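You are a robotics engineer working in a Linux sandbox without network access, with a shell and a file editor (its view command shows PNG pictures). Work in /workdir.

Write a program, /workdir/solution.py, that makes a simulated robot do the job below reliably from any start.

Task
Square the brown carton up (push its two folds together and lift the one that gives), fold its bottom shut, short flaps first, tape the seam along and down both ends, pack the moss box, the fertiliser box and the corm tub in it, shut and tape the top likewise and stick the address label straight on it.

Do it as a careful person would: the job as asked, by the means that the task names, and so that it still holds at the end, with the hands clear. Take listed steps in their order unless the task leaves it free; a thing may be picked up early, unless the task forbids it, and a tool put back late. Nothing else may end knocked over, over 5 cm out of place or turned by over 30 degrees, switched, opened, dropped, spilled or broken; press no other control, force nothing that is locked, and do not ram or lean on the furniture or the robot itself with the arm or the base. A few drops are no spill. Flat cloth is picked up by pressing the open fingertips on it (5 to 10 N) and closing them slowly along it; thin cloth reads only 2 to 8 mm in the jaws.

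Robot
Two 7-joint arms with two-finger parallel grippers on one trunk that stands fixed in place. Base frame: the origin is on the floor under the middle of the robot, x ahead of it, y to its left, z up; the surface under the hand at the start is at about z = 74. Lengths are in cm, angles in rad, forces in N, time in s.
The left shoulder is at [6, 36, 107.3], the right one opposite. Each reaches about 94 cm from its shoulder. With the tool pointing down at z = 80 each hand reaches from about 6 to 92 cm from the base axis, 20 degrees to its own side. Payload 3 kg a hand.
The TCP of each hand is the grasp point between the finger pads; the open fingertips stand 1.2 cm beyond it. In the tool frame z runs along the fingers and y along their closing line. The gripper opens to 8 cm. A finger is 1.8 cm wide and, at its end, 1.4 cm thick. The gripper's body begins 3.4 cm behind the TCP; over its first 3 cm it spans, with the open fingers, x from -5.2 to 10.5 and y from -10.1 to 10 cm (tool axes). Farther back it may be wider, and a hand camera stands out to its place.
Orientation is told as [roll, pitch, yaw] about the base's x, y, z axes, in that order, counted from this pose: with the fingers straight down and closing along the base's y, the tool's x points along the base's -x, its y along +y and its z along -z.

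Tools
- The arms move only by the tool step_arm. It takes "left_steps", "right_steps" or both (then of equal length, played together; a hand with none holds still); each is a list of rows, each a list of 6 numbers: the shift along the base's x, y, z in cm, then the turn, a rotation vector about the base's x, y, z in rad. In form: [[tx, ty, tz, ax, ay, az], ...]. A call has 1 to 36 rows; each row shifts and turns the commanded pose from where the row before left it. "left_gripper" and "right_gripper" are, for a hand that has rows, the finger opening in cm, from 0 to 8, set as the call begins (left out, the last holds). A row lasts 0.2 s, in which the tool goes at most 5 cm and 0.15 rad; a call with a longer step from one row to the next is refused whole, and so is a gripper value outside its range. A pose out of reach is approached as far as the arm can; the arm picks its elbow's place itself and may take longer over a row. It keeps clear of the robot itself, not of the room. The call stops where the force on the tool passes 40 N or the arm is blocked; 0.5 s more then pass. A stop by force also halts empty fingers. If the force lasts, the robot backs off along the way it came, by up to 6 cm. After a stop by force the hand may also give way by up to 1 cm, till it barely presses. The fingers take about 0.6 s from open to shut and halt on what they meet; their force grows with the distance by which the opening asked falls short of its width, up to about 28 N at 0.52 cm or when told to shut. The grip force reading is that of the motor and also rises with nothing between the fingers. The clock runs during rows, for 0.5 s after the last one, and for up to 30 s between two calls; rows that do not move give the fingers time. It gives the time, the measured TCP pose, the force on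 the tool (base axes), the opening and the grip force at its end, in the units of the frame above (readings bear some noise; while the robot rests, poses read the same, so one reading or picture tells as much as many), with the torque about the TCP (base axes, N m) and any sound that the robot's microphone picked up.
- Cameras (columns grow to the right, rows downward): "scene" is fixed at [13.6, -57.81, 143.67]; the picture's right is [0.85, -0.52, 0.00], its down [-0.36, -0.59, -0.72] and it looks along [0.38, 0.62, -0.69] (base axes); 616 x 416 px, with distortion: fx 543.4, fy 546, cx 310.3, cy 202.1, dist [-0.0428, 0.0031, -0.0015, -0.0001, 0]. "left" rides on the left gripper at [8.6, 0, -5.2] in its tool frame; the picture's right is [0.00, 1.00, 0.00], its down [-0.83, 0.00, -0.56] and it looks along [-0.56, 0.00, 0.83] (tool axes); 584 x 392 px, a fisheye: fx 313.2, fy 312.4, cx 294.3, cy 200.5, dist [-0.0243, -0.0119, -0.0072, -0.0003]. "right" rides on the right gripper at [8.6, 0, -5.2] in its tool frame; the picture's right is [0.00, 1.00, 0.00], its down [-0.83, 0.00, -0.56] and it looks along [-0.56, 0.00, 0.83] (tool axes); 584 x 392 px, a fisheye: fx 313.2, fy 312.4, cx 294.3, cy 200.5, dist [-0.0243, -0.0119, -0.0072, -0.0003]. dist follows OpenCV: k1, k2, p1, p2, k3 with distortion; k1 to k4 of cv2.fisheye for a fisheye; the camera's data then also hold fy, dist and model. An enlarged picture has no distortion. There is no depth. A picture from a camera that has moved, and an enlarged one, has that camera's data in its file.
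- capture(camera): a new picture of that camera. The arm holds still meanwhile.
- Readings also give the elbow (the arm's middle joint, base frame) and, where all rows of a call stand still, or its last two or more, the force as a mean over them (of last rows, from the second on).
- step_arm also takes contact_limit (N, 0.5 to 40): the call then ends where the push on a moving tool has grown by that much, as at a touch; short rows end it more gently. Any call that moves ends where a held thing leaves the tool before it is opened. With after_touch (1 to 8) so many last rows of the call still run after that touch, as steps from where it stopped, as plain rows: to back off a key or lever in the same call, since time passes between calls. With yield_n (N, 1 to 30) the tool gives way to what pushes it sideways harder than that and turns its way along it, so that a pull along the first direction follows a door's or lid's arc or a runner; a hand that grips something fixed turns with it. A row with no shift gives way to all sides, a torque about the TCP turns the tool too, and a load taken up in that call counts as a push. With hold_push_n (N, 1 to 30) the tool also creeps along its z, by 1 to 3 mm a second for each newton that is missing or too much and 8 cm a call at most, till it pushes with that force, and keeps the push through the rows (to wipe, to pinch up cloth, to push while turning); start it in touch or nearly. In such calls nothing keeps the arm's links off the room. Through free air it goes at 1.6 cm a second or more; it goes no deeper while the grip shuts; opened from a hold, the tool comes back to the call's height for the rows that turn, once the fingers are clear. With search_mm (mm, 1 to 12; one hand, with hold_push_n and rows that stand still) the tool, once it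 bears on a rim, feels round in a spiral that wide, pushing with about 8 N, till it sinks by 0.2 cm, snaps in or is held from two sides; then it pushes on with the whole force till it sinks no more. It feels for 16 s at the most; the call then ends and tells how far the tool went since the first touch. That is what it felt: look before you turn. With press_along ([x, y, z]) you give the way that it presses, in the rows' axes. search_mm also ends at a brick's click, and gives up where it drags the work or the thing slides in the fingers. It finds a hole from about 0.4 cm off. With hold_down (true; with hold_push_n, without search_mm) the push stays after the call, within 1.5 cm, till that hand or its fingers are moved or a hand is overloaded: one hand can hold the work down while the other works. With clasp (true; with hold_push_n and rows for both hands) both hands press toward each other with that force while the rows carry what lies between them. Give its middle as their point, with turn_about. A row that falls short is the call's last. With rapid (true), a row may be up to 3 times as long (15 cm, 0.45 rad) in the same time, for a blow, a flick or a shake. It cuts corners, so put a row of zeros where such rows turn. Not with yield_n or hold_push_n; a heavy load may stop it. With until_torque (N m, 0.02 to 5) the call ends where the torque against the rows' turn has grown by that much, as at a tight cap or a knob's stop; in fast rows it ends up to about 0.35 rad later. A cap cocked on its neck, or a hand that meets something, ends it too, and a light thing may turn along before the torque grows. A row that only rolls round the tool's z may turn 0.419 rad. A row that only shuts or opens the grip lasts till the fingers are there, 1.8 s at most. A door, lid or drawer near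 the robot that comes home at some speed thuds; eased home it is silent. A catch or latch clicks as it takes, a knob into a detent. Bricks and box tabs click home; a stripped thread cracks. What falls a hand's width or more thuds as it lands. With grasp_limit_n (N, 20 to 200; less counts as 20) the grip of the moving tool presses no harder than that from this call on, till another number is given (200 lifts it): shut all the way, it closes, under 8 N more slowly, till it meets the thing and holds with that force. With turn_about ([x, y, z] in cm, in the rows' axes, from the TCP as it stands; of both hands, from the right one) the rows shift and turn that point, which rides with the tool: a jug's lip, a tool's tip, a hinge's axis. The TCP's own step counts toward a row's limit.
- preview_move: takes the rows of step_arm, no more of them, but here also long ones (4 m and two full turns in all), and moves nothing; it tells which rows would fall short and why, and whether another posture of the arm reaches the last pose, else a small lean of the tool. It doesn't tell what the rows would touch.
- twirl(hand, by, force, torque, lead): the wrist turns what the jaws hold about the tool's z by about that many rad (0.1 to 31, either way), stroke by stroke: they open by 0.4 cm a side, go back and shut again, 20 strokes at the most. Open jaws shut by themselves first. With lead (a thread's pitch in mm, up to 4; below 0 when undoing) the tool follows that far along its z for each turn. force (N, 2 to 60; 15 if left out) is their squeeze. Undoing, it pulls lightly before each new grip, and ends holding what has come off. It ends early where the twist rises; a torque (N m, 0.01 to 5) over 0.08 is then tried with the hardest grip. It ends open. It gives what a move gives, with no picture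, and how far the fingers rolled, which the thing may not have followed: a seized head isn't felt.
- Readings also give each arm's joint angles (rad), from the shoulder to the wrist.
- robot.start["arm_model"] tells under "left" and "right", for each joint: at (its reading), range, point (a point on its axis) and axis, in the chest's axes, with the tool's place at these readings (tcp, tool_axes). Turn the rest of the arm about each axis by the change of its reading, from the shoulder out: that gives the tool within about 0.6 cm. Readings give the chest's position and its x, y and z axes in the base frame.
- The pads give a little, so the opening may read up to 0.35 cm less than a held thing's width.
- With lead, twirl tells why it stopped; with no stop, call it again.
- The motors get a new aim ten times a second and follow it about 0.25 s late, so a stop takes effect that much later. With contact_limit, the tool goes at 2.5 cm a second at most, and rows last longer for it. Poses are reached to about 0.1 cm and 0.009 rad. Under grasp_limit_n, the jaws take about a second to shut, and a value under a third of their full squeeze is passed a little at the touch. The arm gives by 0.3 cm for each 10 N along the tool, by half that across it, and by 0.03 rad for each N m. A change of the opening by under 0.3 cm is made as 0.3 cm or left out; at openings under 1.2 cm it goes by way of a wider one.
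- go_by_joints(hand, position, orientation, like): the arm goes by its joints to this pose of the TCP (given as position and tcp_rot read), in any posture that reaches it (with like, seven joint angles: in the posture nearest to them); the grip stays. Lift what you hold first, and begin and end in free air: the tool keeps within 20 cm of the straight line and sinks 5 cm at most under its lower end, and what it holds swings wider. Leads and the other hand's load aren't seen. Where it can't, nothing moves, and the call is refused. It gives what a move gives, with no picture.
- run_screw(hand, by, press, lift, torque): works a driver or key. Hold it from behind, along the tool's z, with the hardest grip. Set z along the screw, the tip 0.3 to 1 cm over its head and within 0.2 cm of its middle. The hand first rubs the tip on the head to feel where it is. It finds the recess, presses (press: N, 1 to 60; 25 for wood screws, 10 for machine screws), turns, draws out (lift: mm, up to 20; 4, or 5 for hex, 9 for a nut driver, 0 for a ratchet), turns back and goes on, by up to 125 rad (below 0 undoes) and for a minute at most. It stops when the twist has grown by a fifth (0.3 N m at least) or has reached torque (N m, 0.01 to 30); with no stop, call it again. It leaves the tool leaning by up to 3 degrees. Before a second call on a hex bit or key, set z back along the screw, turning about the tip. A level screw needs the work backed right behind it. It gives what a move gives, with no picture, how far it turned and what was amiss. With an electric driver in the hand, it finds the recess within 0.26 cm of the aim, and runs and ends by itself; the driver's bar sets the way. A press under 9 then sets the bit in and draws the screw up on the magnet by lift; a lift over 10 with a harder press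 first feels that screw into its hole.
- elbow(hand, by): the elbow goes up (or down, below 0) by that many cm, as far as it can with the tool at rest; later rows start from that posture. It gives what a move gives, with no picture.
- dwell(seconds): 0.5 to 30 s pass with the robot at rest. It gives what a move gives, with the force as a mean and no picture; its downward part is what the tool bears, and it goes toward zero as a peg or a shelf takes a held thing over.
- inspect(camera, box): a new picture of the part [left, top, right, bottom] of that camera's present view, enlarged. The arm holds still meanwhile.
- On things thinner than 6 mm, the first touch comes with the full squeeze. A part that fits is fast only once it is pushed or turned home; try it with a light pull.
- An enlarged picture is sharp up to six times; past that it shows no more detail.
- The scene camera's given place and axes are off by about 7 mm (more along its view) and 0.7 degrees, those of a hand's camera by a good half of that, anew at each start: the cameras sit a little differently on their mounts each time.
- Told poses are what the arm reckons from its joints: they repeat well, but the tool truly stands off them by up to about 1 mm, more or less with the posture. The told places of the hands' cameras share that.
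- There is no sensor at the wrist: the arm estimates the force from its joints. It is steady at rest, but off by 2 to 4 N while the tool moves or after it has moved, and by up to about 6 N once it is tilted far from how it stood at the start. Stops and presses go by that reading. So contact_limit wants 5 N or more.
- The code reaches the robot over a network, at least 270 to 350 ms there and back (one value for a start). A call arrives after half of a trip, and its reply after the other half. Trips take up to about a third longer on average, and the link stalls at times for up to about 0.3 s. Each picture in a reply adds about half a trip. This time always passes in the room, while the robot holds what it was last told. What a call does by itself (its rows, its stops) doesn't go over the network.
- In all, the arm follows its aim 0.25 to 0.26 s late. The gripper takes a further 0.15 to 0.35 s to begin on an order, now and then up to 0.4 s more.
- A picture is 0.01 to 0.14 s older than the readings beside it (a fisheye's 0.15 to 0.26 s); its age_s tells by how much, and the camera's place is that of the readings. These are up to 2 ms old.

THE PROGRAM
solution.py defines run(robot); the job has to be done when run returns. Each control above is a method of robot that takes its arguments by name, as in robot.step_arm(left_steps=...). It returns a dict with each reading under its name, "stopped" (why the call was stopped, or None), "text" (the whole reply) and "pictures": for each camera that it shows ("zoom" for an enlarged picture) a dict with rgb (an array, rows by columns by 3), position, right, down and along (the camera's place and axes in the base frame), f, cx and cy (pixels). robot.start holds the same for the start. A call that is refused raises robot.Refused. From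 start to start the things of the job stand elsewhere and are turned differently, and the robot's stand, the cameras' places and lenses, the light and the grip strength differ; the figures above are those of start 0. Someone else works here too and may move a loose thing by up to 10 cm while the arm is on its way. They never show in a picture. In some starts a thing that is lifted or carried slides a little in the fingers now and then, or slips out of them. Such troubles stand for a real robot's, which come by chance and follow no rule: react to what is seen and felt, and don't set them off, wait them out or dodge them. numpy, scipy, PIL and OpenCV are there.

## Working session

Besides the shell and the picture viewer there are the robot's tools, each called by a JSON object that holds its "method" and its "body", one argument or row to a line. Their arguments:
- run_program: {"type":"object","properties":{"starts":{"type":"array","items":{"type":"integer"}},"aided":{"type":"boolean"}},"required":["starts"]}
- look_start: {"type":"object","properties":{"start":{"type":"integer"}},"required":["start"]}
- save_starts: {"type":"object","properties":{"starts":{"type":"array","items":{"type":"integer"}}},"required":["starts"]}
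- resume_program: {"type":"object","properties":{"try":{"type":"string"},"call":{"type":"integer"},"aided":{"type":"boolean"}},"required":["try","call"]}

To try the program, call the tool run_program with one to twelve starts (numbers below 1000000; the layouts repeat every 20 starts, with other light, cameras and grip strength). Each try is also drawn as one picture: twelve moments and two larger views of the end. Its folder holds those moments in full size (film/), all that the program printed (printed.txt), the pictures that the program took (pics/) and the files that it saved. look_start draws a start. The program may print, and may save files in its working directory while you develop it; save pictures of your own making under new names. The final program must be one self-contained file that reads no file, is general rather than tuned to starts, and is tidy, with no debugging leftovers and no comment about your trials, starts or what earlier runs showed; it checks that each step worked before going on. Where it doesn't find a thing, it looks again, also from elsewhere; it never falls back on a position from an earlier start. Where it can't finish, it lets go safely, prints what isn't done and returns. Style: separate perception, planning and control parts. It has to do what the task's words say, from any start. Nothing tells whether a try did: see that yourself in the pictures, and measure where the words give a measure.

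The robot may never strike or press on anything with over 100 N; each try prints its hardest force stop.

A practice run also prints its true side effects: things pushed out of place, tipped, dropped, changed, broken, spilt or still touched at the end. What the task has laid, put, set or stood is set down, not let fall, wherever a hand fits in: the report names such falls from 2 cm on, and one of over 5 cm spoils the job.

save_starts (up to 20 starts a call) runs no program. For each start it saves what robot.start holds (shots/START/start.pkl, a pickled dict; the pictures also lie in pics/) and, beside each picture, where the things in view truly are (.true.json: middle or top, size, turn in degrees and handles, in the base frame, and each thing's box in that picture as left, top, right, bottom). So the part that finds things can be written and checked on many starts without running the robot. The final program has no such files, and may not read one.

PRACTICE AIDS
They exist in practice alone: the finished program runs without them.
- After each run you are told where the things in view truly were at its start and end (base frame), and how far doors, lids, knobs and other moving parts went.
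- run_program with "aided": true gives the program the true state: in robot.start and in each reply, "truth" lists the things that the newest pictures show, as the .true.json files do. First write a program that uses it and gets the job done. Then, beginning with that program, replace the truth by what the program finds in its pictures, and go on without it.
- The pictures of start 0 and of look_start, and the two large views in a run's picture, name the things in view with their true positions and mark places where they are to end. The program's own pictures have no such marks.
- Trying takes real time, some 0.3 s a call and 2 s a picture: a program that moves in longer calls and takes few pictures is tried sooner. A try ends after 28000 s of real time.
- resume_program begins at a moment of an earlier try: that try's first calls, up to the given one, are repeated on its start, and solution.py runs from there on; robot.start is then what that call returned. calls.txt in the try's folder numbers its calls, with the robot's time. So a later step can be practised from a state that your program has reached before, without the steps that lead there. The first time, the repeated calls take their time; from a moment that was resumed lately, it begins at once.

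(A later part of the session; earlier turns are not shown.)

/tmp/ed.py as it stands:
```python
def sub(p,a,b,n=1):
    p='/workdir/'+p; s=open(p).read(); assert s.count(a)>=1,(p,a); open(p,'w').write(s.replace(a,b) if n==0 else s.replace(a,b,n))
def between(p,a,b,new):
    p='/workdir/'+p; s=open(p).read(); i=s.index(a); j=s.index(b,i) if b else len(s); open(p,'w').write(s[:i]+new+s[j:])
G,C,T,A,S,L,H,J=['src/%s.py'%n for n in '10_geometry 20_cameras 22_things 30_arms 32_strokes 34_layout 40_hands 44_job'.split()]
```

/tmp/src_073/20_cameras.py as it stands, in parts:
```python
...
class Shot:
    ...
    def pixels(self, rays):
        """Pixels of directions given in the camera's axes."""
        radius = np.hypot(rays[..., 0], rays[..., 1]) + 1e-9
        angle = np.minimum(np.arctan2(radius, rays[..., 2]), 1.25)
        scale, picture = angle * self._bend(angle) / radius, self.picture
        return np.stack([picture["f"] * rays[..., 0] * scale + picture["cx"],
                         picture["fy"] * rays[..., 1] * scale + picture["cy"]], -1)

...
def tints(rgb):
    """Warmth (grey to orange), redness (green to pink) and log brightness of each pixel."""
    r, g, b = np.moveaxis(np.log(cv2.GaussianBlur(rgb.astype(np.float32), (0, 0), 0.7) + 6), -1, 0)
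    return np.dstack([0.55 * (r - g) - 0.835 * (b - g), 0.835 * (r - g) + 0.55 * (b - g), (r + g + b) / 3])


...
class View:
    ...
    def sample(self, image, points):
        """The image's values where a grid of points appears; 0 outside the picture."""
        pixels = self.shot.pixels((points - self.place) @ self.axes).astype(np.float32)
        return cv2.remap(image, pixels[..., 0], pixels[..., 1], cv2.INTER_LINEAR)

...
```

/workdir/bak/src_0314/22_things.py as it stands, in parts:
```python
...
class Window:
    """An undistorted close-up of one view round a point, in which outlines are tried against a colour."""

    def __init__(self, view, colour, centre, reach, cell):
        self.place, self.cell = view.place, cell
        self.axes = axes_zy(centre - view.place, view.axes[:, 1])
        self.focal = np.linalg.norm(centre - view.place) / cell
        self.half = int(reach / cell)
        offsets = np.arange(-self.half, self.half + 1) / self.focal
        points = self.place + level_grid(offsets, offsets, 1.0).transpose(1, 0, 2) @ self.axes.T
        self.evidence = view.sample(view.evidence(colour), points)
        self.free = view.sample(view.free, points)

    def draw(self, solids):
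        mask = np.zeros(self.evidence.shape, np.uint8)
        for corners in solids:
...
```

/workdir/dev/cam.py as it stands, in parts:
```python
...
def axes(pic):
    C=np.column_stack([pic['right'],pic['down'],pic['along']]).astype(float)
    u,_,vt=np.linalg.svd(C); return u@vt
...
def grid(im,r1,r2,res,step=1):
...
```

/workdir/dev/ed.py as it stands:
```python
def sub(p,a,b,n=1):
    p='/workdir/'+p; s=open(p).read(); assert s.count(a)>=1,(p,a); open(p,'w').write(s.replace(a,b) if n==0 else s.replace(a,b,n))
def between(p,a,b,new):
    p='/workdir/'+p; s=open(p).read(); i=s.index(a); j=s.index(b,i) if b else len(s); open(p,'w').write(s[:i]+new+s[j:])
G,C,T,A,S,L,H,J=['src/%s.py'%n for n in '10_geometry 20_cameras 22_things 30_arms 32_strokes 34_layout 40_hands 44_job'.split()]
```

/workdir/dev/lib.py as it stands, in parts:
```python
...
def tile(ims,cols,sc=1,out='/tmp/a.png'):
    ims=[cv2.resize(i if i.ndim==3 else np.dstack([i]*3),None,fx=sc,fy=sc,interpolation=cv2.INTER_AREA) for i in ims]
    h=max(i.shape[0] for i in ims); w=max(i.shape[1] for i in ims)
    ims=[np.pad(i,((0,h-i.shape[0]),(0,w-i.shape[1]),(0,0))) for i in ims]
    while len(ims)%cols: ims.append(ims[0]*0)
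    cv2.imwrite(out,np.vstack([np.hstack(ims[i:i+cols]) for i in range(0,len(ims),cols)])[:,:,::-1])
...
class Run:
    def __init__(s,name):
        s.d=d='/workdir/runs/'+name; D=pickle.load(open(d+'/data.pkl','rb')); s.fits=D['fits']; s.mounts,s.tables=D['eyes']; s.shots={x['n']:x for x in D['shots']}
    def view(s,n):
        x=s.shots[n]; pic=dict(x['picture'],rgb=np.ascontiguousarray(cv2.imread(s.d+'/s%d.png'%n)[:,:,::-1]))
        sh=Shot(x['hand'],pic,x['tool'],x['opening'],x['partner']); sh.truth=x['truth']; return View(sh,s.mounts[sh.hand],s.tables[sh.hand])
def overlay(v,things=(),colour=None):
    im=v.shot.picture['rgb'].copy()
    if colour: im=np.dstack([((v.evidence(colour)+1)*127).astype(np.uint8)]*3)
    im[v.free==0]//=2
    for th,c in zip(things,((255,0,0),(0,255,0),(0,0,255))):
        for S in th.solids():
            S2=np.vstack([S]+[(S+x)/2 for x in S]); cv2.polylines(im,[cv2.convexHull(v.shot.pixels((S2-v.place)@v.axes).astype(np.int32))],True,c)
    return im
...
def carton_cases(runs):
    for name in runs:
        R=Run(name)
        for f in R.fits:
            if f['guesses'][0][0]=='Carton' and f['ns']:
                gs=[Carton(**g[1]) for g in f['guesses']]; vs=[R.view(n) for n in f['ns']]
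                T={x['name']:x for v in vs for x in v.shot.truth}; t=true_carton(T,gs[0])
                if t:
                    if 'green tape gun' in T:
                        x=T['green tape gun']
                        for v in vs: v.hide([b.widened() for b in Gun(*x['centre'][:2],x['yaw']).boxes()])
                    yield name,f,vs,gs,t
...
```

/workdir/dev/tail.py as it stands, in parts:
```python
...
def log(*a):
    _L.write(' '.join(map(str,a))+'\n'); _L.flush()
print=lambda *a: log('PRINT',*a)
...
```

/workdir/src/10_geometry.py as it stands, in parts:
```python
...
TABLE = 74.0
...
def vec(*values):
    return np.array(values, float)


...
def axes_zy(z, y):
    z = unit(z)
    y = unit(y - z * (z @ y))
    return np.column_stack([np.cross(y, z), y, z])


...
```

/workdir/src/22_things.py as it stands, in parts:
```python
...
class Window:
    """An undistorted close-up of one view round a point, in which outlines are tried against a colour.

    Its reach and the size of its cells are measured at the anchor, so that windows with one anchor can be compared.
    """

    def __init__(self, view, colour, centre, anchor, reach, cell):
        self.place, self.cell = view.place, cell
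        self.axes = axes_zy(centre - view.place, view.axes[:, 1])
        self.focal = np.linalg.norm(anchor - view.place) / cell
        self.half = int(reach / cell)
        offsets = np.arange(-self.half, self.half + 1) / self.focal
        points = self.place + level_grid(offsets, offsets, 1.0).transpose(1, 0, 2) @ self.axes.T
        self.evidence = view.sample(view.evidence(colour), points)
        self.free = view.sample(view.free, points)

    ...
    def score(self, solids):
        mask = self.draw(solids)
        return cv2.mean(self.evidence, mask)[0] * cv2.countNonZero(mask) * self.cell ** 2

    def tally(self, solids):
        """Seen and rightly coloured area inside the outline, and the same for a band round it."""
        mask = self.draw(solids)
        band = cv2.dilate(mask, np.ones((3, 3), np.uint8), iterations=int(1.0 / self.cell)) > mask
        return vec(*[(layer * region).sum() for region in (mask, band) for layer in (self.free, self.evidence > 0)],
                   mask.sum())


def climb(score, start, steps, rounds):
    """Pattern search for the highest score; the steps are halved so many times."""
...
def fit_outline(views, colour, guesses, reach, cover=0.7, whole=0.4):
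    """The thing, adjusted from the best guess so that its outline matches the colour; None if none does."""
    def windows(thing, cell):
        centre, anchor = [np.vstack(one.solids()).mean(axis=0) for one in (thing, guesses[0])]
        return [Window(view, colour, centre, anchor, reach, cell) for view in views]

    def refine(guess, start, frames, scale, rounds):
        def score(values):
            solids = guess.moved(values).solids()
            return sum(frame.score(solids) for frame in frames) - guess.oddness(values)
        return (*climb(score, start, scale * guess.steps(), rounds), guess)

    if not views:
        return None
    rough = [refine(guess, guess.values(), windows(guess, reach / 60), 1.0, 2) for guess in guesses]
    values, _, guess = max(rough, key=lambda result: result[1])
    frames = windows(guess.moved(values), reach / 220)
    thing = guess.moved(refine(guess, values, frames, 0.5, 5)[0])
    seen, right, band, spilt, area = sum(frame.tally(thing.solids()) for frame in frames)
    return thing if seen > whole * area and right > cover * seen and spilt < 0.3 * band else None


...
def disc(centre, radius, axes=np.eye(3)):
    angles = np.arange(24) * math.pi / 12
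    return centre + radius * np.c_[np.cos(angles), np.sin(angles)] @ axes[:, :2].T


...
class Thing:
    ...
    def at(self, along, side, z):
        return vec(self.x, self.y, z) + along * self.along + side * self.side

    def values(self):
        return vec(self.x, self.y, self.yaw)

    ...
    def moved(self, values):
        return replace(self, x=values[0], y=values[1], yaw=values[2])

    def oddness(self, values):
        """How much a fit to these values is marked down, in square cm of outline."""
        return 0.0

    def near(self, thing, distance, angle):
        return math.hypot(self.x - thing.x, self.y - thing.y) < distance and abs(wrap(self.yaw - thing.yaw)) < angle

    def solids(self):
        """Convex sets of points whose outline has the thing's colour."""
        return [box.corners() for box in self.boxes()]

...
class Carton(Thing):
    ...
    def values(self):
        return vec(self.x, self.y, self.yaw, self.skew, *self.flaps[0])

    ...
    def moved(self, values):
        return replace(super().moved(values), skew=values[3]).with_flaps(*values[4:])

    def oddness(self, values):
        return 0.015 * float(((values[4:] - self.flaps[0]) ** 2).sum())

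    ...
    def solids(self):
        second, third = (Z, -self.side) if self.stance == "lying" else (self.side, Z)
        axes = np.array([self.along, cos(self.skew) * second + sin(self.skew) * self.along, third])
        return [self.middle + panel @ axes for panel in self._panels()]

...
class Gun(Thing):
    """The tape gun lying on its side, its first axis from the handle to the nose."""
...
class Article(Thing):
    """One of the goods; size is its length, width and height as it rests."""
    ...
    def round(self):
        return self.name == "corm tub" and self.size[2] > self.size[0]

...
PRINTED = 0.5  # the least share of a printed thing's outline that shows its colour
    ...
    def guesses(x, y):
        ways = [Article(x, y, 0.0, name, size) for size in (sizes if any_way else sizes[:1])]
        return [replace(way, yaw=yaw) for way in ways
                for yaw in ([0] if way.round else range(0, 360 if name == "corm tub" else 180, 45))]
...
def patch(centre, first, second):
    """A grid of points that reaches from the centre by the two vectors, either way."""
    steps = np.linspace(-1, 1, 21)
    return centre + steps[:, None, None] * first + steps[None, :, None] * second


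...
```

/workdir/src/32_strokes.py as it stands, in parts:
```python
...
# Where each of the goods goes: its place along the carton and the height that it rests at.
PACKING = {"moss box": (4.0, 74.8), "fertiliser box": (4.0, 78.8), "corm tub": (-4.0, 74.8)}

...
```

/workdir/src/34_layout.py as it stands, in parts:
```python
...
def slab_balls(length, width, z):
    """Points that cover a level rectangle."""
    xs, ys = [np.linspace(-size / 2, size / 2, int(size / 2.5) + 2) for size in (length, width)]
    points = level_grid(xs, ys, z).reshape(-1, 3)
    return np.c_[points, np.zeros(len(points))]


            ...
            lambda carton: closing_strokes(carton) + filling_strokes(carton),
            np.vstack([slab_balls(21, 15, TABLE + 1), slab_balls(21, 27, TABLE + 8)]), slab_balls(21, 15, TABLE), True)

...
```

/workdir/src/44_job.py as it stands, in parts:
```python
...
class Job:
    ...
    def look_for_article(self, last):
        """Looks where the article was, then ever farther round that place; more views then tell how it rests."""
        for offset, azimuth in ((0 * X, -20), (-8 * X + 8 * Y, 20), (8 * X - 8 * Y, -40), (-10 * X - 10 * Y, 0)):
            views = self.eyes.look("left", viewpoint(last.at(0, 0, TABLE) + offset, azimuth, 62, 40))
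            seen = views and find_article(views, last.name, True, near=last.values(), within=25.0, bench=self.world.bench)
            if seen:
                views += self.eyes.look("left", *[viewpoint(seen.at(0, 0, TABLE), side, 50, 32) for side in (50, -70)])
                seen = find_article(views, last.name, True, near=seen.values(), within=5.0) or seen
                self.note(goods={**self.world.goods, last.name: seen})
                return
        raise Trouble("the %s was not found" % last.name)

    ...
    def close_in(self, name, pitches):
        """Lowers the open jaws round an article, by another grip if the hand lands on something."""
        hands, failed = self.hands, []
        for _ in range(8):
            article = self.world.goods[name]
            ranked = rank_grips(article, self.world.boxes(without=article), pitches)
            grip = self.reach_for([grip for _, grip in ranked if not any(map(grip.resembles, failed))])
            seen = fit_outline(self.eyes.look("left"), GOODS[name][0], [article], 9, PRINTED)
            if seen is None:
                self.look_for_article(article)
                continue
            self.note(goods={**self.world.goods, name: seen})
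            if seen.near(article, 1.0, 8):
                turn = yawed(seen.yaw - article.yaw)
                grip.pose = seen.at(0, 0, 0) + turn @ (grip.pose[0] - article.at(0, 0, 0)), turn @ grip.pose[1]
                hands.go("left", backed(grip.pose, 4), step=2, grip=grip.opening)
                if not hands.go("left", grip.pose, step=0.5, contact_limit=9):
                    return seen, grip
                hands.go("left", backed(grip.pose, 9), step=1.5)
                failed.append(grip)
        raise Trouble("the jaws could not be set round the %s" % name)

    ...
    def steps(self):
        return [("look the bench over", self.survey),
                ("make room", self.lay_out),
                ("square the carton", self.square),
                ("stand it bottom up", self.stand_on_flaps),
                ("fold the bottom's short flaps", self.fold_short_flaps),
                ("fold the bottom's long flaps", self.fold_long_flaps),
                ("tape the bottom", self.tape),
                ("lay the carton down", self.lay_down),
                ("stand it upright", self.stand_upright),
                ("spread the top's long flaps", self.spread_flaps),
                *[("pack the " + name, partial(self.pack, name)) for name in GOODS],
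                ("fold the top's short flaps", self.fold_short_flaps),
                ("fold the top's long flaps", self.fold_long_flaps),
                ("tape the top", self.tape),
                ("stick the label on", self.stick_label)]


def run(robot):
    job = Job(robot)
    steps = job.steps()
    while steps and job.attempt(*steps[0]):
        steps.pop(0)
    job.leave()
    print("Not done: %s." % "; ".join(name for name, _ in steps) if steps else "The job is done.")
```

```bash
cd /workdir && cat > sm <<'E'
#!/bin/bash
# ./sm run... : summary
for r in "$@"; do for d in /workdir/runs/$r*; do echo "== $(basename $d) none:$(grep -c 'FIT.*None v' $d/log.txt) $(grep 'TAPE' $d/log.txt | sed 's/  TAPE down//; s/ \[\]/;/; s/ off//' | tr '\n' ' ')"; grep -E "TROUBLE|CRASH|PRINT|Error" $d/log.txt | sed 's/PRINT Trouble while trying to/T:/; s/a move was stopped: stopped//; s/PRINT //' | cut -c1-${W:-110} | uniq -c | cut -c7-; done; done
E
cat src/20_cameras.py | sed -n 1,105p; for s in 122 125 133; do awk '/STEP 8/{f=1} /STEP 9/{f=0} f' runs/085_start$s/log.txt | grep "FIT" | cut -c1-150; done
```

```text
# ======================================================================================
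# Perception: cameras and colours
# ======================================================================================

@dataclass
class Shot:
    """A picture from a hand's fisheye, the tool's pose and opening, and the outline of the other arm."""
    hand: str
    picture: dict
    tool: tuple
    opening: float
    partner: np.ndarray

    def camera(self, mount):
        """Place and axes of the lens; mount is its error (shift, rotation vector) in the tool's axes."""
        told = squared_up(np.column_stack([self.picture[key] for key in ("right", "down", "along")]))
        turn = Rotation.from_rotvec(self.tool[1] @ mount[3:]).as_matrix()
        return self.picture["position"] + self.tool[1] @ mount[:3], turn @ told

    def _bend(self, angle):
        k, square = self.picture["dist"], angle * angle
        return 1 + square * (k[0] + square * (k[1] + square * (k[2] + square * k[3])))

    def pixels(self, rays):
        """Pixels of directions given in the camera's axes."""
        radius = np.hypot(rays[..., 0], rays[..., 1]) + 1e-9
        angle = np.minimum(np.arctan2(radius, rays[..., 2]), 1.25)
        scale, picture = angle * self._bend(angle) / radius, self.picture
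        return np.stack([picture["f"] * rays[..., 0] * scale + picture["cx"],
                         picture["fy"] * rays[..., 1] * scale + picture["cy"]], -1)

    def rays(self, pixels):
        picture = self.picture
        a, b = (pixels[..., 0] - picture["cx"]) / picture["f"], (pixels[..., 1] - picture["cy"]) / picture["fy"]
        angle = radius = np.hypot(a, b) + 1e-9
        for _ in range(10):
            angle = radius / self._bend(np.minimum(angle, 1.25))
        return np.stack([a / radius * np.sin(angle), b / radius * np.sin(angle), np.cos(angle)], -1)

    def unhidden(self):
        """Mask of the pixels that show neither the robot nor the dark rim of the lens."""
        rows, columns = self.picture["rgb"].shape[:2]
        rays = self.rays(np.stack(np.meshgrid(np.arange(columns), np.arange(rows)), -1).astype(float))
        place, axes = self.camera(np.zeros(6))
        along_tool = rays @ axes.T @ self.tool[1]
        free = (rays[..., 2] > 0.58) & (along_tool[..., 2] > -0.21 * along_tool[..., 0])
        own = placed(finger_balls(self.opening) + [0, 0, 0, 0.7], self.tool)
        for ball in np.vstack([own, self.partner + [0, 0, 0, 0.8]]):
            towards = (ball[:3] - place) @ axes
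            distance = np.linalg.norm(towards)
            if distance > ball[3]:
                free &= rays @ towards < math.sqrt(distance ** 2 - ball[3] ** 2)
        return free


def matched_rays(shots):
    """(first shot, second shot, rays in the first, rays in the second) for the features they share."""
    finder, matcher = cv2.SIFT_create(contrastThreshold=0.015), cv2.BFMatcher()
    features = []
    for shot in shots:
        grey = cv2.cvtColor(shot.picture["rgb"], cv2.COLOR_RGB2GRAY)
        grey = cv2.normalize(grey, None, 0, 255, cv2.NORM_MINMAX)
        points, words = finder.detectAndCompute(grey, shot.unhidden().astype(np.uint8))
        features.append((shot.rays(np.array([p.pt for p in points]).reshape(-1, 2) - 0.25), words))
    pairs = []
    for i, (rays_i, words_i) in enumerate(features):
        for j, (rays_j, words_j) in enumerate(features[:i]):
            if min(len(rays_i), len(rays_j)) > 10:
                good = [a for a, b in matcher.knnMatch(words_i, words_j, k=2) if a.distance < 0.75 * b.distance]
                pairs.append((i, j, rays_i[[m.queryIdx for m in good]], rays_j[[m.trainIdx for m in good]]))
    return pairs


def find_mounts(shots):
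    """How each hand's camera truly sits, from the demand that matched rays meet."""
    def misses(mounts, pairs):
        cameras = [shot.camera(mounts.reshape(2, 6)[HANDS.index(shot.hand)]) for shot in shots]
        result = []
        for i, j, rays_i, rays_j in pairs:
            base = unit(cameras[j][0] - cameras[i][0])
            a, b = rays_i @ cameras[i][1].T, rays_j @ cameras[j][1].T
            normal_a, normal_b = np.cross(base, a), np.cross(base, b)
            spread = np.sqrt((normal_a ** 2).sum(1) + (normal_b ** 2).sum(1))
            result.append(313 * (normal_a * b).sum(1) / spread)
        return result

    usual = np.tile([0.3, 0.3, 0.3, 0.007, 0.007, 0.007], 2)
    mounts, pairs = np.zeros(12), matched_rays(shots)
    for gate in (12.0, 2.5):
        pairs = [(i, j, a[np.abs(miss) < gate], b[np.abs(miss) < gate])
                 for (i, j, a, b), miss in zip(pairs, misses(mounts, pairs))]
        weights = [min(1.0, math.sqrt(6 / max(len(a), 1))) for _, _, a, _ in pairs]

        def residuals(guess):
            softened = [w * miss / (1 + miss ** 2) ** 0.3 for w, miss in zip(weights, misses(guess, pairs))]
            return np.concatenate(softened + [guess / usual])

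        mounts = least_squares(residuals, mounts, x_scale=usual).x
    return dict(zip(HANDS, mounts.reshape(2, 6)))


def tints(rgb):
    """Warmth (grey to orange), redness (green to pink) and log brightness of each pixel."""
    r, g, b = np.moveaxis(np.log(cv2.GaussianBlur(rgb.astype(np.float32), (0, 0), 0.7) + 6), -1, 0)
    return np.dstack([0.55 * (r - g) - 0.835 * (b - g), 0.835 * (r - g) + 0.55 * (b - g), (r + g + b) / 3])
  FIT Carton  (49.3 -14.6 -97.1 -0.9 14.6 14.6 27.4 8.2) v4 ERR -0.02 3.03 -0.2 | z78.7 w90 T0,0,5,0 B90,90,90,90
  FIT Carton  (49.3 -14.6 -97.4 -0.4 13.1 13.5 26.6 7.9) v4 ERR 0.02 3.04 -0.5 | z78.7 w90 T0,0,5,0 B90,90,90,90
  FIT Carton  (48.1 -14.4 -103.7 0.0 1.5 4.1 0.0 6.4) v4 ERR -0.02 0.18 -0.3 | z78.7 w90 T-1,0,5,0 B90,90,90,90
  FIT Carton  (52.8 -7.4 -91.3 -1.9 11.6 6.0 19.1 1.1) v4 ERR -0.34 3.37 -0.7 | z78.8 w89 T0,0,6,0 B90,90,90,90
  FIT Carton  (52.1 -7.6 -90.8 -0.2 16.1 15.0 28.5 12.8) v4 ERR -0.12 2.69 -0.3 | z78.8 w89 T0,0,6,0 B90,90,90,90
  FIT Carton  (51.8 -6.6 -91.9 0.0 0.4 3.8 -0.4 8.6) v4 ERR -0.05 0.15 -0.2 | z78.8 w89 T-2,0,6,0 B90,90,90,90
  FIT Carton  (55.7 -20.4 -89.4 0.8 10.9 12.8 20.6 3.8) v4 ERR 0.18 3.14 0.6 | z78.7 w89 T0,0,6,0 B90,90,90,90
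  FIT Carton  (55.0 -20.3 -89.4 0.6 16.9 16.1 29.2 15.4) v4 ERR 0.08 2.48 0.6 | z78.7 w89 T0,0,6,0 B90,90,90,90
  FIT Carton  (53.9 -19.9 -94.1 0.0 0.0 1.5 0.0 8.6) v4 ERR -0.01 0.06 0.4 | z78.7 w89 T-1,0,6,0 B90,90,90,90
```

```bash
cd /workdir && sed -n 105,181p src/20_cameras.py; cat > /tmp/t4.py <<'E'
exec(open('/workdir/dev/lib.py').read())
for name,f,vs,gs,t in carton_cases(['085_start122']):
    if f['stage']=='stand it upright':
        r=fit_outline(vs,'card',gs,27); print(r,t)
        ims=[overlay(v,[r,t],'card') for v in vs]
        for th in (r,t):
            a=np.vstack(gs[0].solids()).mean(axis=0); fr=[Window(v,'card',np.vstack(th.solids()).mean(axis=0),a,27,27/60) for v in vs]
            print([round(w.score(th.solids())) for w in fr])
        for g in gs:
            a=np.vstack(gs[0].solids()).mean(axis=0); fr=[Window(v,'card',np.vstack(g.solids()).mean(axis=0),a,27,27/60) for v in vs]
            sc=lambda val:sum(w.score(g.moved(val).solids()) for w in fr)-g.oddness(val)
            print(g.stance,g.values(),climb(sc,g.values(),g.steps(),2))
        tile(ims,2,0.7); break
E
python3 /tmp/t4.py
```

```text
    return np.dstack([0.55 * (r - g) - 0.835 * (b - g), 0.835 * (r - g) + 0.55 * (b - g), (r + g + b) / 3])


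def between(value, low, high, soft):
    return np.minimum(value - low, high - value) / soft


# How surely a pixel shows each material (1 yes, -1 no), from its tints relative to the table's.
COLOURS = {
    "table": lambda w, r, light: [between(w, -0.075, 0.125, 0.03), between(r, -0.07, 0.06, 0.03), (light + 1) / 0.1],
    "card": lambda w, r, light: [(w - 0.095) / 0.045, between(r, -0.22, 0.1, 0.05)],
    "paper": lambda w, r, light: [(-0.075 - w) / 0.03, between(r, -0.12, 0.12, 0.03), (light + 0.4) / 0.1],
    "bright": lambda w, r, light: [(0.1 - w) / 0.05, between(r, -0.12, 0.12, 0.03), (light + 0.25) / 0.3],
    "dark": lambda w, r, light: [(-0.1 - w) / 0.06, between(r, -0.2, 0.12, 0.05), (-0.45 - light) / 0.2],
    "green": lambda w, r, light: [(-0.24 - r) / 0.2, between(w, -0.45, 0.33, 0.1)],
    "yellow": lambda w, r, light: [(w - 0.38) / 0.3, (-0.17 - r) / 0.12, (w + 0.8 * r - 0.1) / 0.1],
    "purple": lambda w, r, light: [(-0.25 - w) / 0.2, (r - 0.3) / 0.25],
}


def table_tints(shots):
    """The commonest tint in the middle of the bench, as this camera shows it."""
    samples = []
    for shot in shots:
        place, axes = shot.camera(np.zeros(6))
        bench = np.stack(np.meshgrid(np.arange(35.0, 75), np.arange(-60.0, 25), TABLE), -1).reshape(-1, 3)
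        u, v = shot.pixels((bench - place) @ axes).round().astype(int).T
        free = shot.unhidden()
        inside = (u >= 0) & (u < free.shape[1]) & (v >= 0) & (v < free.shape[0])
        u, v = u[inside], v[inside]
        samples.append(tints(shot.picture["rgb"])[v, u][free[v, u]])
    samples = np.vstack(samples)
    counts, edges = np.histogram(samples[:, 0], bins=150, range=(-0.5, 1.0))
    peak = edges[np.convolve(counts, np.ones(17), "same").argmax()]
    return np.median(samples[np.abs(samples[:, 0] - peak) < 0.09], axis=0)


class View:
    """A shot with its camera truly placed and its colours taken relative to the table."""

    def __init__(self, shot, mount, table):
        self.shot = shot
        self.place, self.axes = shot.camera(mount)
        self.tints = tints(shot.picture["rgb"]) - table.astype(np.float32)
        self.free = shot.unhidden().astype(np.float32)
        plain = (np.abs(self.tints[..., :2] - [0.02, 0]) < [0.08, 0.05]).all(axis=2) & (self.free > 0)
        if plain.mean() > 0.03:
            self.tints[..., 2] -= np.median(self.tints[..., 2][plain])

    def sample(self, image, points):
        """The image's values where a grid of points appears; 0 outside the picture."""
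        pixels = self.shot.pixels((points - self.place) @ self.axes).astype(np.float32)
        return cv2.remap(image, pixels[..., 0], pixels[..., 1], cv2.INTER_LINEAR)

    def evidence(self, colour):
        tests = COLOURS[colour](*np.moveaxis(self.tints, -1, 0))
        return np.clip(np.minimum.reduce(tests), -1, 1).astype(np.float32) * self.free

    def hide(self, boxes):
        """Leaves out the pixels in which these boxes are seen."""
        for box in boxes:
            corners = box.corners()
            rays = (np.vstack([corners, *[(corners + corner) / 2 for corner in corners]]) - self.place) @ self.axes
            if rays[:, 2].min() > 0:
                cv2.fillConvexPoly(self.free, cv2.convexHull(self.shot.pixels(rays).astype(np.int32)), 0)


def colour_map(views, colour, points):
    """Mean evidence for a colour at a grid of points, over the views that show them."""
    total = sum(view.sample(view.evidence(colour), points) for view in views)
    return total / (sum(view.sample(view.free, points) for view in views) + 0.2)


def level_grid(xs, ys, z):
    return np.stack(np.broadcast_arrays(xs[:, None], ys[None, :], z), -1)


Carton(x=np.float64(49.3125), y=np.float64(-14.55088549792189), yaw=np.float64(-97.09375), stance='lying', flaps=((np.float64(14.625), np.float64(14.625), np.float64(27.375), np.float64(8.25)), (90, 90, 90, 90)), skew=np.float64(-0.875)) Carton(x=np.float64(46.3), y=np.float64(-14.2), yaw=np.float64(-96.91122711902469), stance='upright', flaps=((-0.5, -0.0, 0.3, 4.8), (89.9, 89.9, 89.9, 90.3)), skew=-0.4000000000000057)
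[285, 334, 285, 348]
[300, 333, 306, 352]
upright [ 46.5 -14.3 -96.    0.    0.    0.    0.    0. ] (array([ 47. , -14.3, -96. ,   0. ,   6. ,   6. ,   0. ,  12. ]), 1307.3259396814426)
upright [ 40.56 -16.05 -96.     0.     0.     0.     0.     0.  ] (array([ 47.06, -14.55, -96.  ,   0.  ,   0.  ,   6.  ,   0.  ,  12.  ]), 1354.8570473304862)
lying [ 40.56 -16.05 -81.47   0.12   1.5    3.75   2.62   1.5 ] (array([ 49.06, -14.55, -96.47,  -1.88,  19.5 ,  15.75,  32.62,  13.5 ]), 1437.9108593052404)
```

View /tmp/a.png

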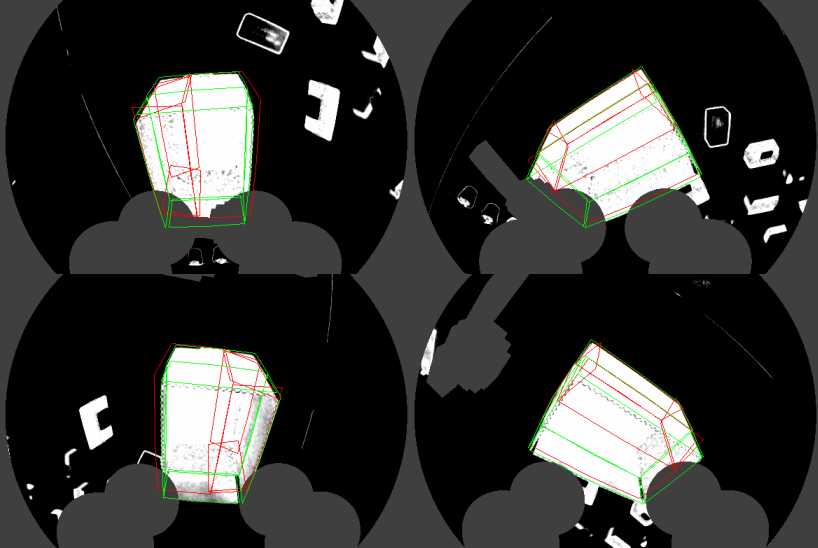

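```bash
cd /workdir && python3 - <<'E'
exec(open('/workdir/dev/ed.py').read())
between(T,'    """An undistorted close-up','        self.half =','''    """An undistorted close-up of one view round a point, in which outlines are tried against a colour."""

    def __init__(self, view, colour, centre, reach, cell):
        self.place, self.cell = view.place, cell
        self.axes = axes_zy(centre - view.place, view.axes[:, 1])
        self.focal = np.linalg.norm(centre - view.place) / cell
''')
sub(T,'''    def windows(thing, cell):
        centre, anchor = [np.vstack(one.solids()).mean(axis=0) for one in (thing, guesses[0])]
        return [Window(view, colour, centre, anchor, reach, cell) for view in views]
''','''    def windows(things, cells):
        centres = np.array([np.vstack(thing.solids()).mean(axis=0) for thing in things])
        spread = np.linalg.norm(centres - centres.mean(axis=0), axis=1).max()
        return [Window(view, colour, centres.mean(axis=0), reach + spread, reach / cells) for view in views]
''')
sub(T,'''    rough = [refine(guess, guess.values(), windows(guess, reach / 60), 1.0, 2) for guess in guesses]
    values, _, guess = max(rough, key=lambda result: result[1])
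    frames = windows(guess.moved(values), reach / 220)
''','''    frames = windows(guesses, 70)
    values, _, guess = max([refine(guess, guess.values(), frames, 1.0, 3) for guess in guesses], key=lambda result: result[1])
    frames = windows([guess.moved(values)], 220)
''')
E
cat > /tmp/t4.py <<'E'
exec(open('/workdir/dev/lib.py').read())
from multiprocessing import Pool
def one(run):
    out=[]
    for name,f,vs,gs,t in carton_cases([run]):
        if f['stage'] in('stand it upright','stand it bottom up') and t.values()[0]>0 and gs[0].stance!='lying':
            if len(gs)<3: continue
            c=np.array([np.vstack(g.solids()).mean(axis=0) for g in gs]); fr=[Window(v,'card',c.mean(axis=0),32,27/70) for v in vs]; r=[]
            for g in gs:
                sc=lambda val:sum(w.score(g.moved(val).solids()) for w in fr)-g.oddness(val)
                r.append(climb(sc,g.values(),g.steps(),3)[1])
            out.append('%s %d %d'%(gs[0].stance[:2],r[1]-r[0],r[2]-r[0]))
    return run+' '+' | '.join(out)
print('\n'.join(Pool(8).map(one,[os.path.basename(d) for d in sorted(glob.glob('/workdir/runs/079*')+glob.glob('/workdir/runs/085*'))])))
ims=[]
for run,nm,col in (('085_start122','fertiliser box','yellow'),('085_start128','fertiliser box','yellow'),('085_start125','corm tub','purple')):
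    R=Run(run); fs=[f for f in R.fits if f['colour']==col and len(f['ns'])==1]; f=fs[-1] if col=='yellow' else fs[0]; v=R.view(f['ns'][0])
    x=[x for x in v.shot.truth if x['name']==nm][0]; p=v.shot.pixels((vec(*x['centre'])-v.place)@v.axes).astype(int); sl=np.s_[max(0,p[1]-80):p[1]+80,p[0]-100:p[0]+100]
    ims+=[overlay(v)[sl],overlay(v,(),col)[sl]]
    q=v.shot.pixels((vec(*x['centre'])+x['size'][2]/2*Z-v.place)@v.axes).astype(int); print(run,np.percentile(v.tints[q[1]-12:q[1]+12,q[0]-12:q[0]+12].reshape(-1,3),(20,50,80),axis=0).T.round(2).tolist(),R.tables['left'])
tile(ims,6,1)
E
OMP_NUM_THREADS=1 python3 /tmp/t4.py
```

```text
079_start102 on -6 -571 | up -4 -102 | up 3 -67 | up 0 -63 | up 1 -81 | up -3 -1
079_start107 on -1 -487
079_start108 on 6 -506 | up 0 -88 | up -4 -68 | up 2 -37 | up 3 -49
079_start109 on 4 -620 | up 4 -111 | up -2 -76 | up -3 -72 | up 2 -84 | up -3 -2
079_start110 on -19 -535 | up 10 -108 | up -2 -81 | up 4 -80 | up 0 -95 | up 1 3
079_start114 on -4 -525 | up 2 -99 | up 3 -59 | up 9 -46 | up 0 -75 | up 2 -73 | up 1 1
085_start122 on -2 -574 | up 5 -85 | up 10 -80 | up 10 -53
085_start125 on -12 -583 | up 0 -109 | up -2 -107 | up 0 -53
085_start127 on 1 -517 | up 12 -93
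085_start128 
085_start129 on -20 476 | on 0 -681 | up 1 -107
085_start131 on 2 -511
085_start133 on 0 -487 | up -2 -94 | up -1 -90 | up 0 -51
085_start134 on -1 -586 | up 0 -452
085_start122 [[0.37, 0.42, 0.48], [-0.22, -0.19, -0.16], [-0.06, 0.08, 0.12]] [0.13 0.01 4.97]
085_start128 [[0.33, 0.4, 0.47], [-0.24, -0.2, -0.16], [-0.13, 0.03, 0.07]] [ 0.24 -0.03  4.91]
085_start125 [[-0.54, -0.53, -0.53], [0.63, 0.64, 0.65], [-0.19, -0.18, -0.17]] [ 0.07 -0.02  5.05]
```

View /tmp/a.png

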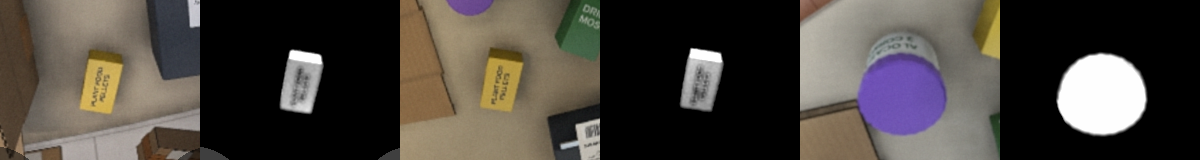

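```bash
cd /workdir && cat > /tmp/t5.py <<'E'
exec(open('/workdir/dev/lib.py').read())
from multiprocessing import Pool
def one(run):
    R=Run(run); out={}
    for n,s in R.shots.items():
        if s['stage'] not in('look the bench over','make room') and not s['stage'].startswith('pack'): continue
        T={x['name']:x for x in s['truth']}; v=None
        for nm,key in (('fertiliser box','fert'),('moss box','moss'),('corm tub','corm'),('green tape gun','roll'),('brown carton back wall','card')):
            if nm not in T or T[nm].get('tilt',0)>5 and key!='card': continue
            x=T[nm]; c=vec(*x['centre'])
            if key=='card' and c[2]>76 or key in('fert','moss','corm') and s['stage'].startswith('pack') and c[1]<-3 : continue
            v=v or R.view(n)
            if key=='roll': pts=disc(Gun(*c[:2],x['yaw']).at(*Gun.HUB,79.3),4.6)[None]
            else: pts=patch(c+(x['size'][2]/2 if key!='card' else 0.2)*Z,1.3*X,1.3*Y)
            if v.sample(v.free,pts).mean()>0.9: out.setdefault(key,[]).append(np.median(v.sample(v.tints,pts).reshape(-1,3),axis=0))
    return run,out
res=Pool(8).map(one,[os.path.basename(d) for d in sorted(glob.glob('/workdir/runs/07[5-9]*')+glob.glob('/workdir/runs/085*')) if os.path.exists(d+'/data.pkl')])
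import matplotlib; matplotlib.use('Agg'); import matplotlib.pyplot as plt
plt.figure(figsize=(8,6))
for key,col in (('fert','gold'),('moss','g'),('roll','r'),('card','brown')):
    a=np.array([p for _,o in res for p in o.get(key,[])]); plt.plot(a[:,0],a[:,1],'.',color=col,ms=4)
plt.grid(); plt.savefig('/tmp/a.png',dpi=80,bbox_inches='tight')
R=Run('085_start125'); f=[f for f in R.fits if f['colour']=='purple' and len(f['ns'])==1][0]; v=R.view(f['ns'][0]); g=Article(**f['guesses'][0][1])
w=Window(v,'purple',np.vstack(g.solids()).mean(axis=0),9,9/220); print(f['ns'],f['a'],w.tally(g.solids()),fit_outline([v],'purple',[g],9,PRINTED), g)
E
OMP_NUM_THREADS=1 python3 /tmp/t5.py; grep -n -B3 -m1 "corm None" runs/085_start125/log.txt | cut -c1-120
```

```text
445-  #393 go_b travel:28 L(71.0 9.2 102.1) F(0 -2 0) o5.20 q(0.3 0.4 0.1 1.6 0.3 0.9 0.1)
446-  #394 go_b travel:28 L(65.7 6.5 86.2) F(0 -0 -1) o5.20 q(0.2 0.7 0.1 1.5 0.6 1.2 1.1)
447-  #395 capt close_in:109 
448:  FIT Article corm None v1 ERR 0.00 0.07 -85.0 | z76.6 tilt0Traceback (most recent call last):
  File "/tmp/t5.py", line 18, in <module>
    import matplotlib; matplotlib.use('Agg'); import matplotlib.pyplot as plt
    ^^^^^^^^^^^^^^^^^
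ModuleNotFoundError: No module named 'matplotlib'
```

View /tmp/a.png

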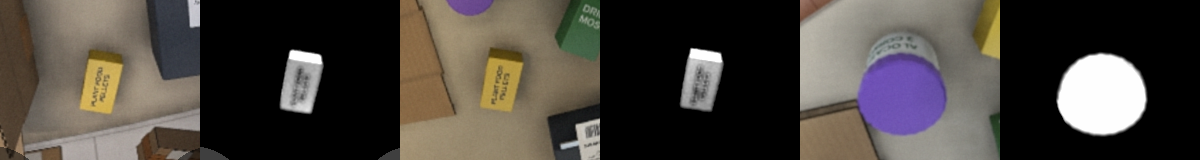

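```bash
cd /workdir && python3 - <<'E'
s=open('/tmp/t5.py').read(); s=s[:s.index('import matplotlib')]+'''
im=np.full((392,600,3),255,np.uint8); P=lambda w,r:(int((w+0.2)*500),int((0.15-r)*400))
for w in np.arange(-0.2,1.01,0.1): cv2.line(im,P(w,1),P(w,-1),(220,220,220)); cv2.putText(im,'%.1f'%w,(P(w,0)[0],12),0,0.4,(0,0,0))
for r in np.arange(-0.8,0.11,0.1): cv2.line(im,P(-1,r),P(2,r),(220,220,220)); cv2.putText(im,'%.1f'%r,(0,P(0,r)[1]),0,0.4,(0,0,0))
for key,col in (('fert',(220,180,0)),('moss',(0,140,0)),('roll',(255,0,0)),('card',(0,0,255))):
    for _,o in res:
        for p in o.get(key,[]): cv2.circle(im,P(*p[:2]),2,col,-1)
R=Run('085_start125'); v=R.view(395); f=[f for f in R.fits if f['ns']==[395]][0]; g=Article(**f['guesses'][0][1])
tile([im,overlay(v,[g])],2)
w=Window(v,'purple',np.vstack(g.solids()).mean(axis=0),9,9/220); print(w.tally(g.solids()),g)
'''
open('/tmp/t5.py','w').write(s)
E
OMP_NUM_THREADS=1 python3 /tmp/t5.py
```

```text
[12896.  1739. 14640.   279. 12896.] Article(x=np.float64(62.0), y=np.float64(1.875), yaw=np.float64(0.0), name='corm tub', size=(5.1, 5.1, 5.15))
```

View /tmp/a.png

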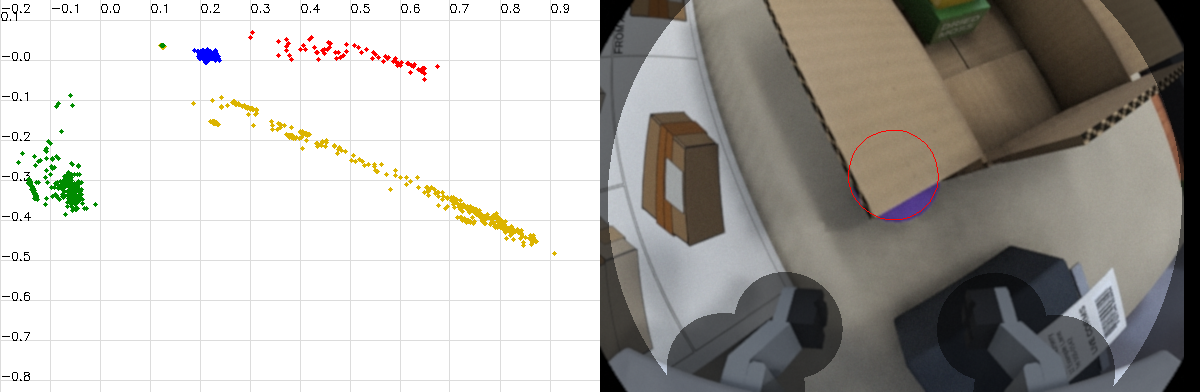

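```bash
cd /workdir && python3 - <<'E'
exec(open('/workdir/dev/ed.py').read())
between(C,'    "green": lambda','    "purple"','''    "green": lambda w, r, light: [(-0.17 - r) / 0.15, (w + 0.45) / 0.1, (-0.9 * r - 0.05 - w) / 0.1],
    "yellow": lambda w, r, light: [(w - 0.2) / 0.15, (-0.28 * w - 0.02 - r) / 0.06, (w + 0.8 * r - 0.03) / 0.08],
''')
sub(L,"np.vstack([slab_balls(21, 15, TABLE + 1), slab_balls(21, 27, TABLE + 8)])","np.vstack([slab_balls(23, 27, TABLE + height) for height in (1, 8)])")
sub(J,"((0 * X, -20), (-8 * X + 8 * Y, 20),","((0 * X, -20), (0 * X, -90), (-8 * X + 8 * Y, 20),")
sub(J,'''            if seen is None:
                self.look_for_article(article)
''','''            if seen is None:
                self.look_for_article(article)
                failed += [grip] * self.world.goods[name].near(article, 1.0, 360)
''')
E
f(){ grep -v "capt" runs/085_start$1/log.txt | grep -B$3 -A$4 -m$5 "$2" | cut -c1-125 | sed 's/PRINT Trouble while trying to/T:/'; echo; }; grep PLACES runs/085_start129/log.txt; f 129 "bottom up: " 4 0 2; f 133 "slipped" 3 0 2; f 134 "fell short" 3 0 1
```

```text
  PLACES ['(54.0 -18.0 -101.0)', '(48.0 -19.5 -91.0)', '(51.0 -19.5 -91.0)', '(48.0 -27.0 -96.0)']
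  #94 go_b park:36 R(48.5 -42.9 103.5) F(0 1 -1) o3.01 q(0.7 -0.3 -0.9 2.4 0.0 1.1 -0.5)
  #95 go_b park:36 R(56.5 -57.3 107.8) F(-0 1 -1) o3.01 q(1.3 0.0 -1.7 2.0 0.0 1.1 -0.4)
  FIT Carton  (47.9 -31.7 -94.7 6.0 0.8 3.0 -0.4 -0.8) v4 ERR 0.17 -0.04 -0.1 | z80.8 w84 T0,0,0,0 B0,0,0,0
STEP 3 stand it bottom up call 95 t=194
T: stand it bottom up: no way found for the left arm.
--
  #112 step stand:258 L(58.7 -8.8 95.6) F(0 -1 -1) o0.32
  #113 step stand:259 L(58.7 -8.8 95.0) F(-1 -0 0) o0.32
  #114 step stand:260 L(58.7 -8.8 95.0) F(-1 -0 0) o3.04
  #115 step stand:261 L(59.0 -8.8 95.5) F(0 -1 1) o3.04
T: stand it bottom up: the left hand fell short of its aim.

  #202 step start_tape:499 R(48.9 -11.3 109.4) F(-0 6 0) o2.41 rip
  #203 step start_tape:505 R(48.9 -11.3 109.4) F(-0 5 5) o2.41
  #204 step start_tape:506 R(49.1 -13.8 109.2) F(-1 7 -1) o2.67
T: tape the bottom: the tape gun has slipped in the jaws.
--
  #263 step start_tape:499 R(48.8 -11.3 109.4) F(1 6 2) o2.38 rip
  #264 step start_tape:505 R(48.8 -11.2 109.3) F(0 6 4) o2.38
  #265 step start_tape:506 R(49.0 -13.8 109.1) F(-0 7 -0) o2.67
T: tape the bottom: the tape gun has slipped in the jaws.

  #272 step start_tape:506 R(46.5 -16.1 109.7) F(5 4 7) o2.20 rip, rip
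  #273 step end_tape:520 L(45.9 -27.6 93.4) F(1 -0 -3) o8.01
  #274 step end_tape:521 L(41.4 -26.8 94.1) F(1 -1 -2) o8.01
T: tape the bottom: the left hand fell short of its aim.
```

```bash
cd /workdir && f(){ grep -v "capt" runs/085_start$1/log.txt | awk -v a=$2 -v b=$3 '{n=substr($1,2)+0} /^  #/{on=(n>=a&&n<=b)} on' | cut -c1-112 | sed 's/PRINT Trouble while trying to/T:/; s/^  //'; echo; }; f 133 198 202; f 133 259 263; f 133 320 332; grep PLACES runs/085_start134/log.txt; f 134 262 275 ; f 129 96 104
```

```text
#198 step anchor_tape:485 R(48.7 -9.6 107.3) F(0 4 -4) o2.23
#199 step anchor_tape:488 R(48.5 -7.9 107.3) F(1 1 -3) o2.20
#200 step anchor_tape:483 R(48.5 -7.9 104.7) F(1 2 -2) o2.20
#201 step anchor_tape:485 R(48.7 -9.9 107.3) F(2 4 -4) o2.26 rip, rip
#202 step start_tape:499 R(48.9 -11.3 109.4) F(-0 6 0) o2.41 rip

#259 go_b travel:28 R(48.6 -8.8 112.5) F(0 2 -3) o2.20 q(0.0 0.7 0.5 1.2 0.4 2.4 0.4)
#260 step start_tape:496 R(48.5 -7.8 104.7) F(1 1 -4) o2.20
#261 step anchor_tape:483 R(48.5 -7.8 104.7) F(1 2 -4) o2.20
#262 step anchor_tape:485 R(48.7 -9.6 107.3) F(1 5 -4) o2.23 rip
#263 step start_tape:499 R(48.8 -11.3 109.4) F(1 6 2) o2.38 rip

#320 step anchor_tape:483 R(48.4 -7.8 104.6) F(2 2 -3) o2.20
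#321 step anchor_tape:485 R(48.6 -9.6 107.3) F(1 4 -5) o2.23 rip, rip
#322 step start_tape:499 R(48.8 -11.4 109.6) F(0 5 7) o2.35 rip
#323 step start_tape:506 R(49.1 -14.0 109.7) F(1 2 8) o2.44 rip
#324 step end_tape:520 L(49.9 -25.4 93.3) F(-1 3 1) o8.00
#325 step end_tape:521 L(40.8 -16.7 95.3) F(-0 2 1) o8.00 rip
#326 step end_tape:522 R(50.6 -28.5 109.6) F(2 2 8) o2.20 rip, rip, rip, rip, rip
#327 step end_tape:523 L(44.3 -16.4 93.3) F(-1 3 1) o8.00
#328 step end_tape:524 L(44.3 -16.5 91.2) F(0 4 19) o8.00
#329 step end_tape:525 R(51.7 -38.5 107.5) F(-0 0 -2) o2.20
#330 step end_tape:525 R(52.4 -44.8 102.8) F(0 1 -3) o2.20
#331 step finish_tape:511 R(52.5 -46.2 99.9) F(0 0 -3) o2.20
#332 step finish_tape:513 R(52.6 -46.9 94.5) F(-1 -2 -3) o2.32 rip, rip

  PLACES ['(48.0 -22.0 -91.0)', '(36.0 -17.5 -81.0)', '(46.5 -25.0 -96.0)', '(36.0 -17.5 -76.0)']
#262 step hold_shut:435 L(46.0 -27.7 91.2) F(1 -1 16) o8.01
#263 go_b travel:28 R(56.7 -47.5 110.3) F(1 1 -4) o2.20 q(-0.0 -0.1 -0.3 2.1 0.2 1.1 -0.6)
#264 go_b travel:28 R(58.5 -34.6 108.4) F(1 -1 -3) o2.20 q(0.1 0.1 -0.2 1.9 0.3 1.4 -0.4)
#265 go_b travel:28 R(57.0 -21.9 107.6) F(3 -2 -6) o2.20 q(-0.0 0.2 0.1 1.8 0.4 1.7 -0.1)
#266 go_b travel:28 R(52.8 -10.9 108.8) F(4 -0 -6) o2.20 q(0.0 0.4 0.3 1.6 0.5 1.9 0.1)
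#267 go_b travel:28 R(46.5 -10.8 112.5) F(5 0 -7) o2.20 q(-0.0 0.5 0.5 1.5 0.5 2.3 0.4)
#268 step start_tape:496 R(46.6 -10.0 104.7) F(5 -1 -4) o2.20
#269 step anchor_tape:483 R(46.6 -10.0 104.8) F(5 0 -6) o2.20
#270 step anchor_tape:485 R(46.5 -11.6 107.4) F(4 5 -9) o2.20 rip, rip
#271 step start_tape:499 R(46.5 -13.7 109.7) F(4 4 6) o2.20 rip
#272 step start_tape:506 R(46.5 -16.1 109.7) F(5 4 7) o2.20 rip, rip
#273 step end_tape:520 L(45.9 -27.6 93.4) F(1 -0 -3) o8.01
#274 step end_tape:521 L(41.4 -26.8 94.1) F(1 -1 -2) o8.01
T: tape the bottom: the left hand fell short of its aim.
#275 go_b travel:28 R(58.9 -28.2 117.7) F(1 1 -7) o2.20 q(-0.0 0.1 -0.0 1.6 0.4 1.7 -0.1) snap

#96 go_b views_round:52 L(57.2 -6.8 111.8) F(-1 1 0) o3.01 q(0.4 0.4 0.4 1.4 -0.2 1.4 -1.0)
#98 go_b views_round:52 L(45.9 -9.6 111.8) F(-1 -0 1) o3.01 q(0.4 0.2 0.5 1.7 -0.1 1.3 0.1)
#100 go_b park:36 L(38.0 15.0 112.0) F(1 -1 2) o3.01 q(0.3 -0.6 0.3 2.5 0.2 1.2 0.4)
#101 go_b views_round:52 R(52.8 -29.7 111.8) F(-0 0 1) o3.01 q(0.1 -0.3 0.0 2.2 -0.0 1.2 -1.3)
#103 go_b views_round:52 R(43.3 -22.8 111.8) F(2 1 -1) o3.01 q(0.2 -0.5 0.2 2.4 0.1 1.2 -0.1)
```

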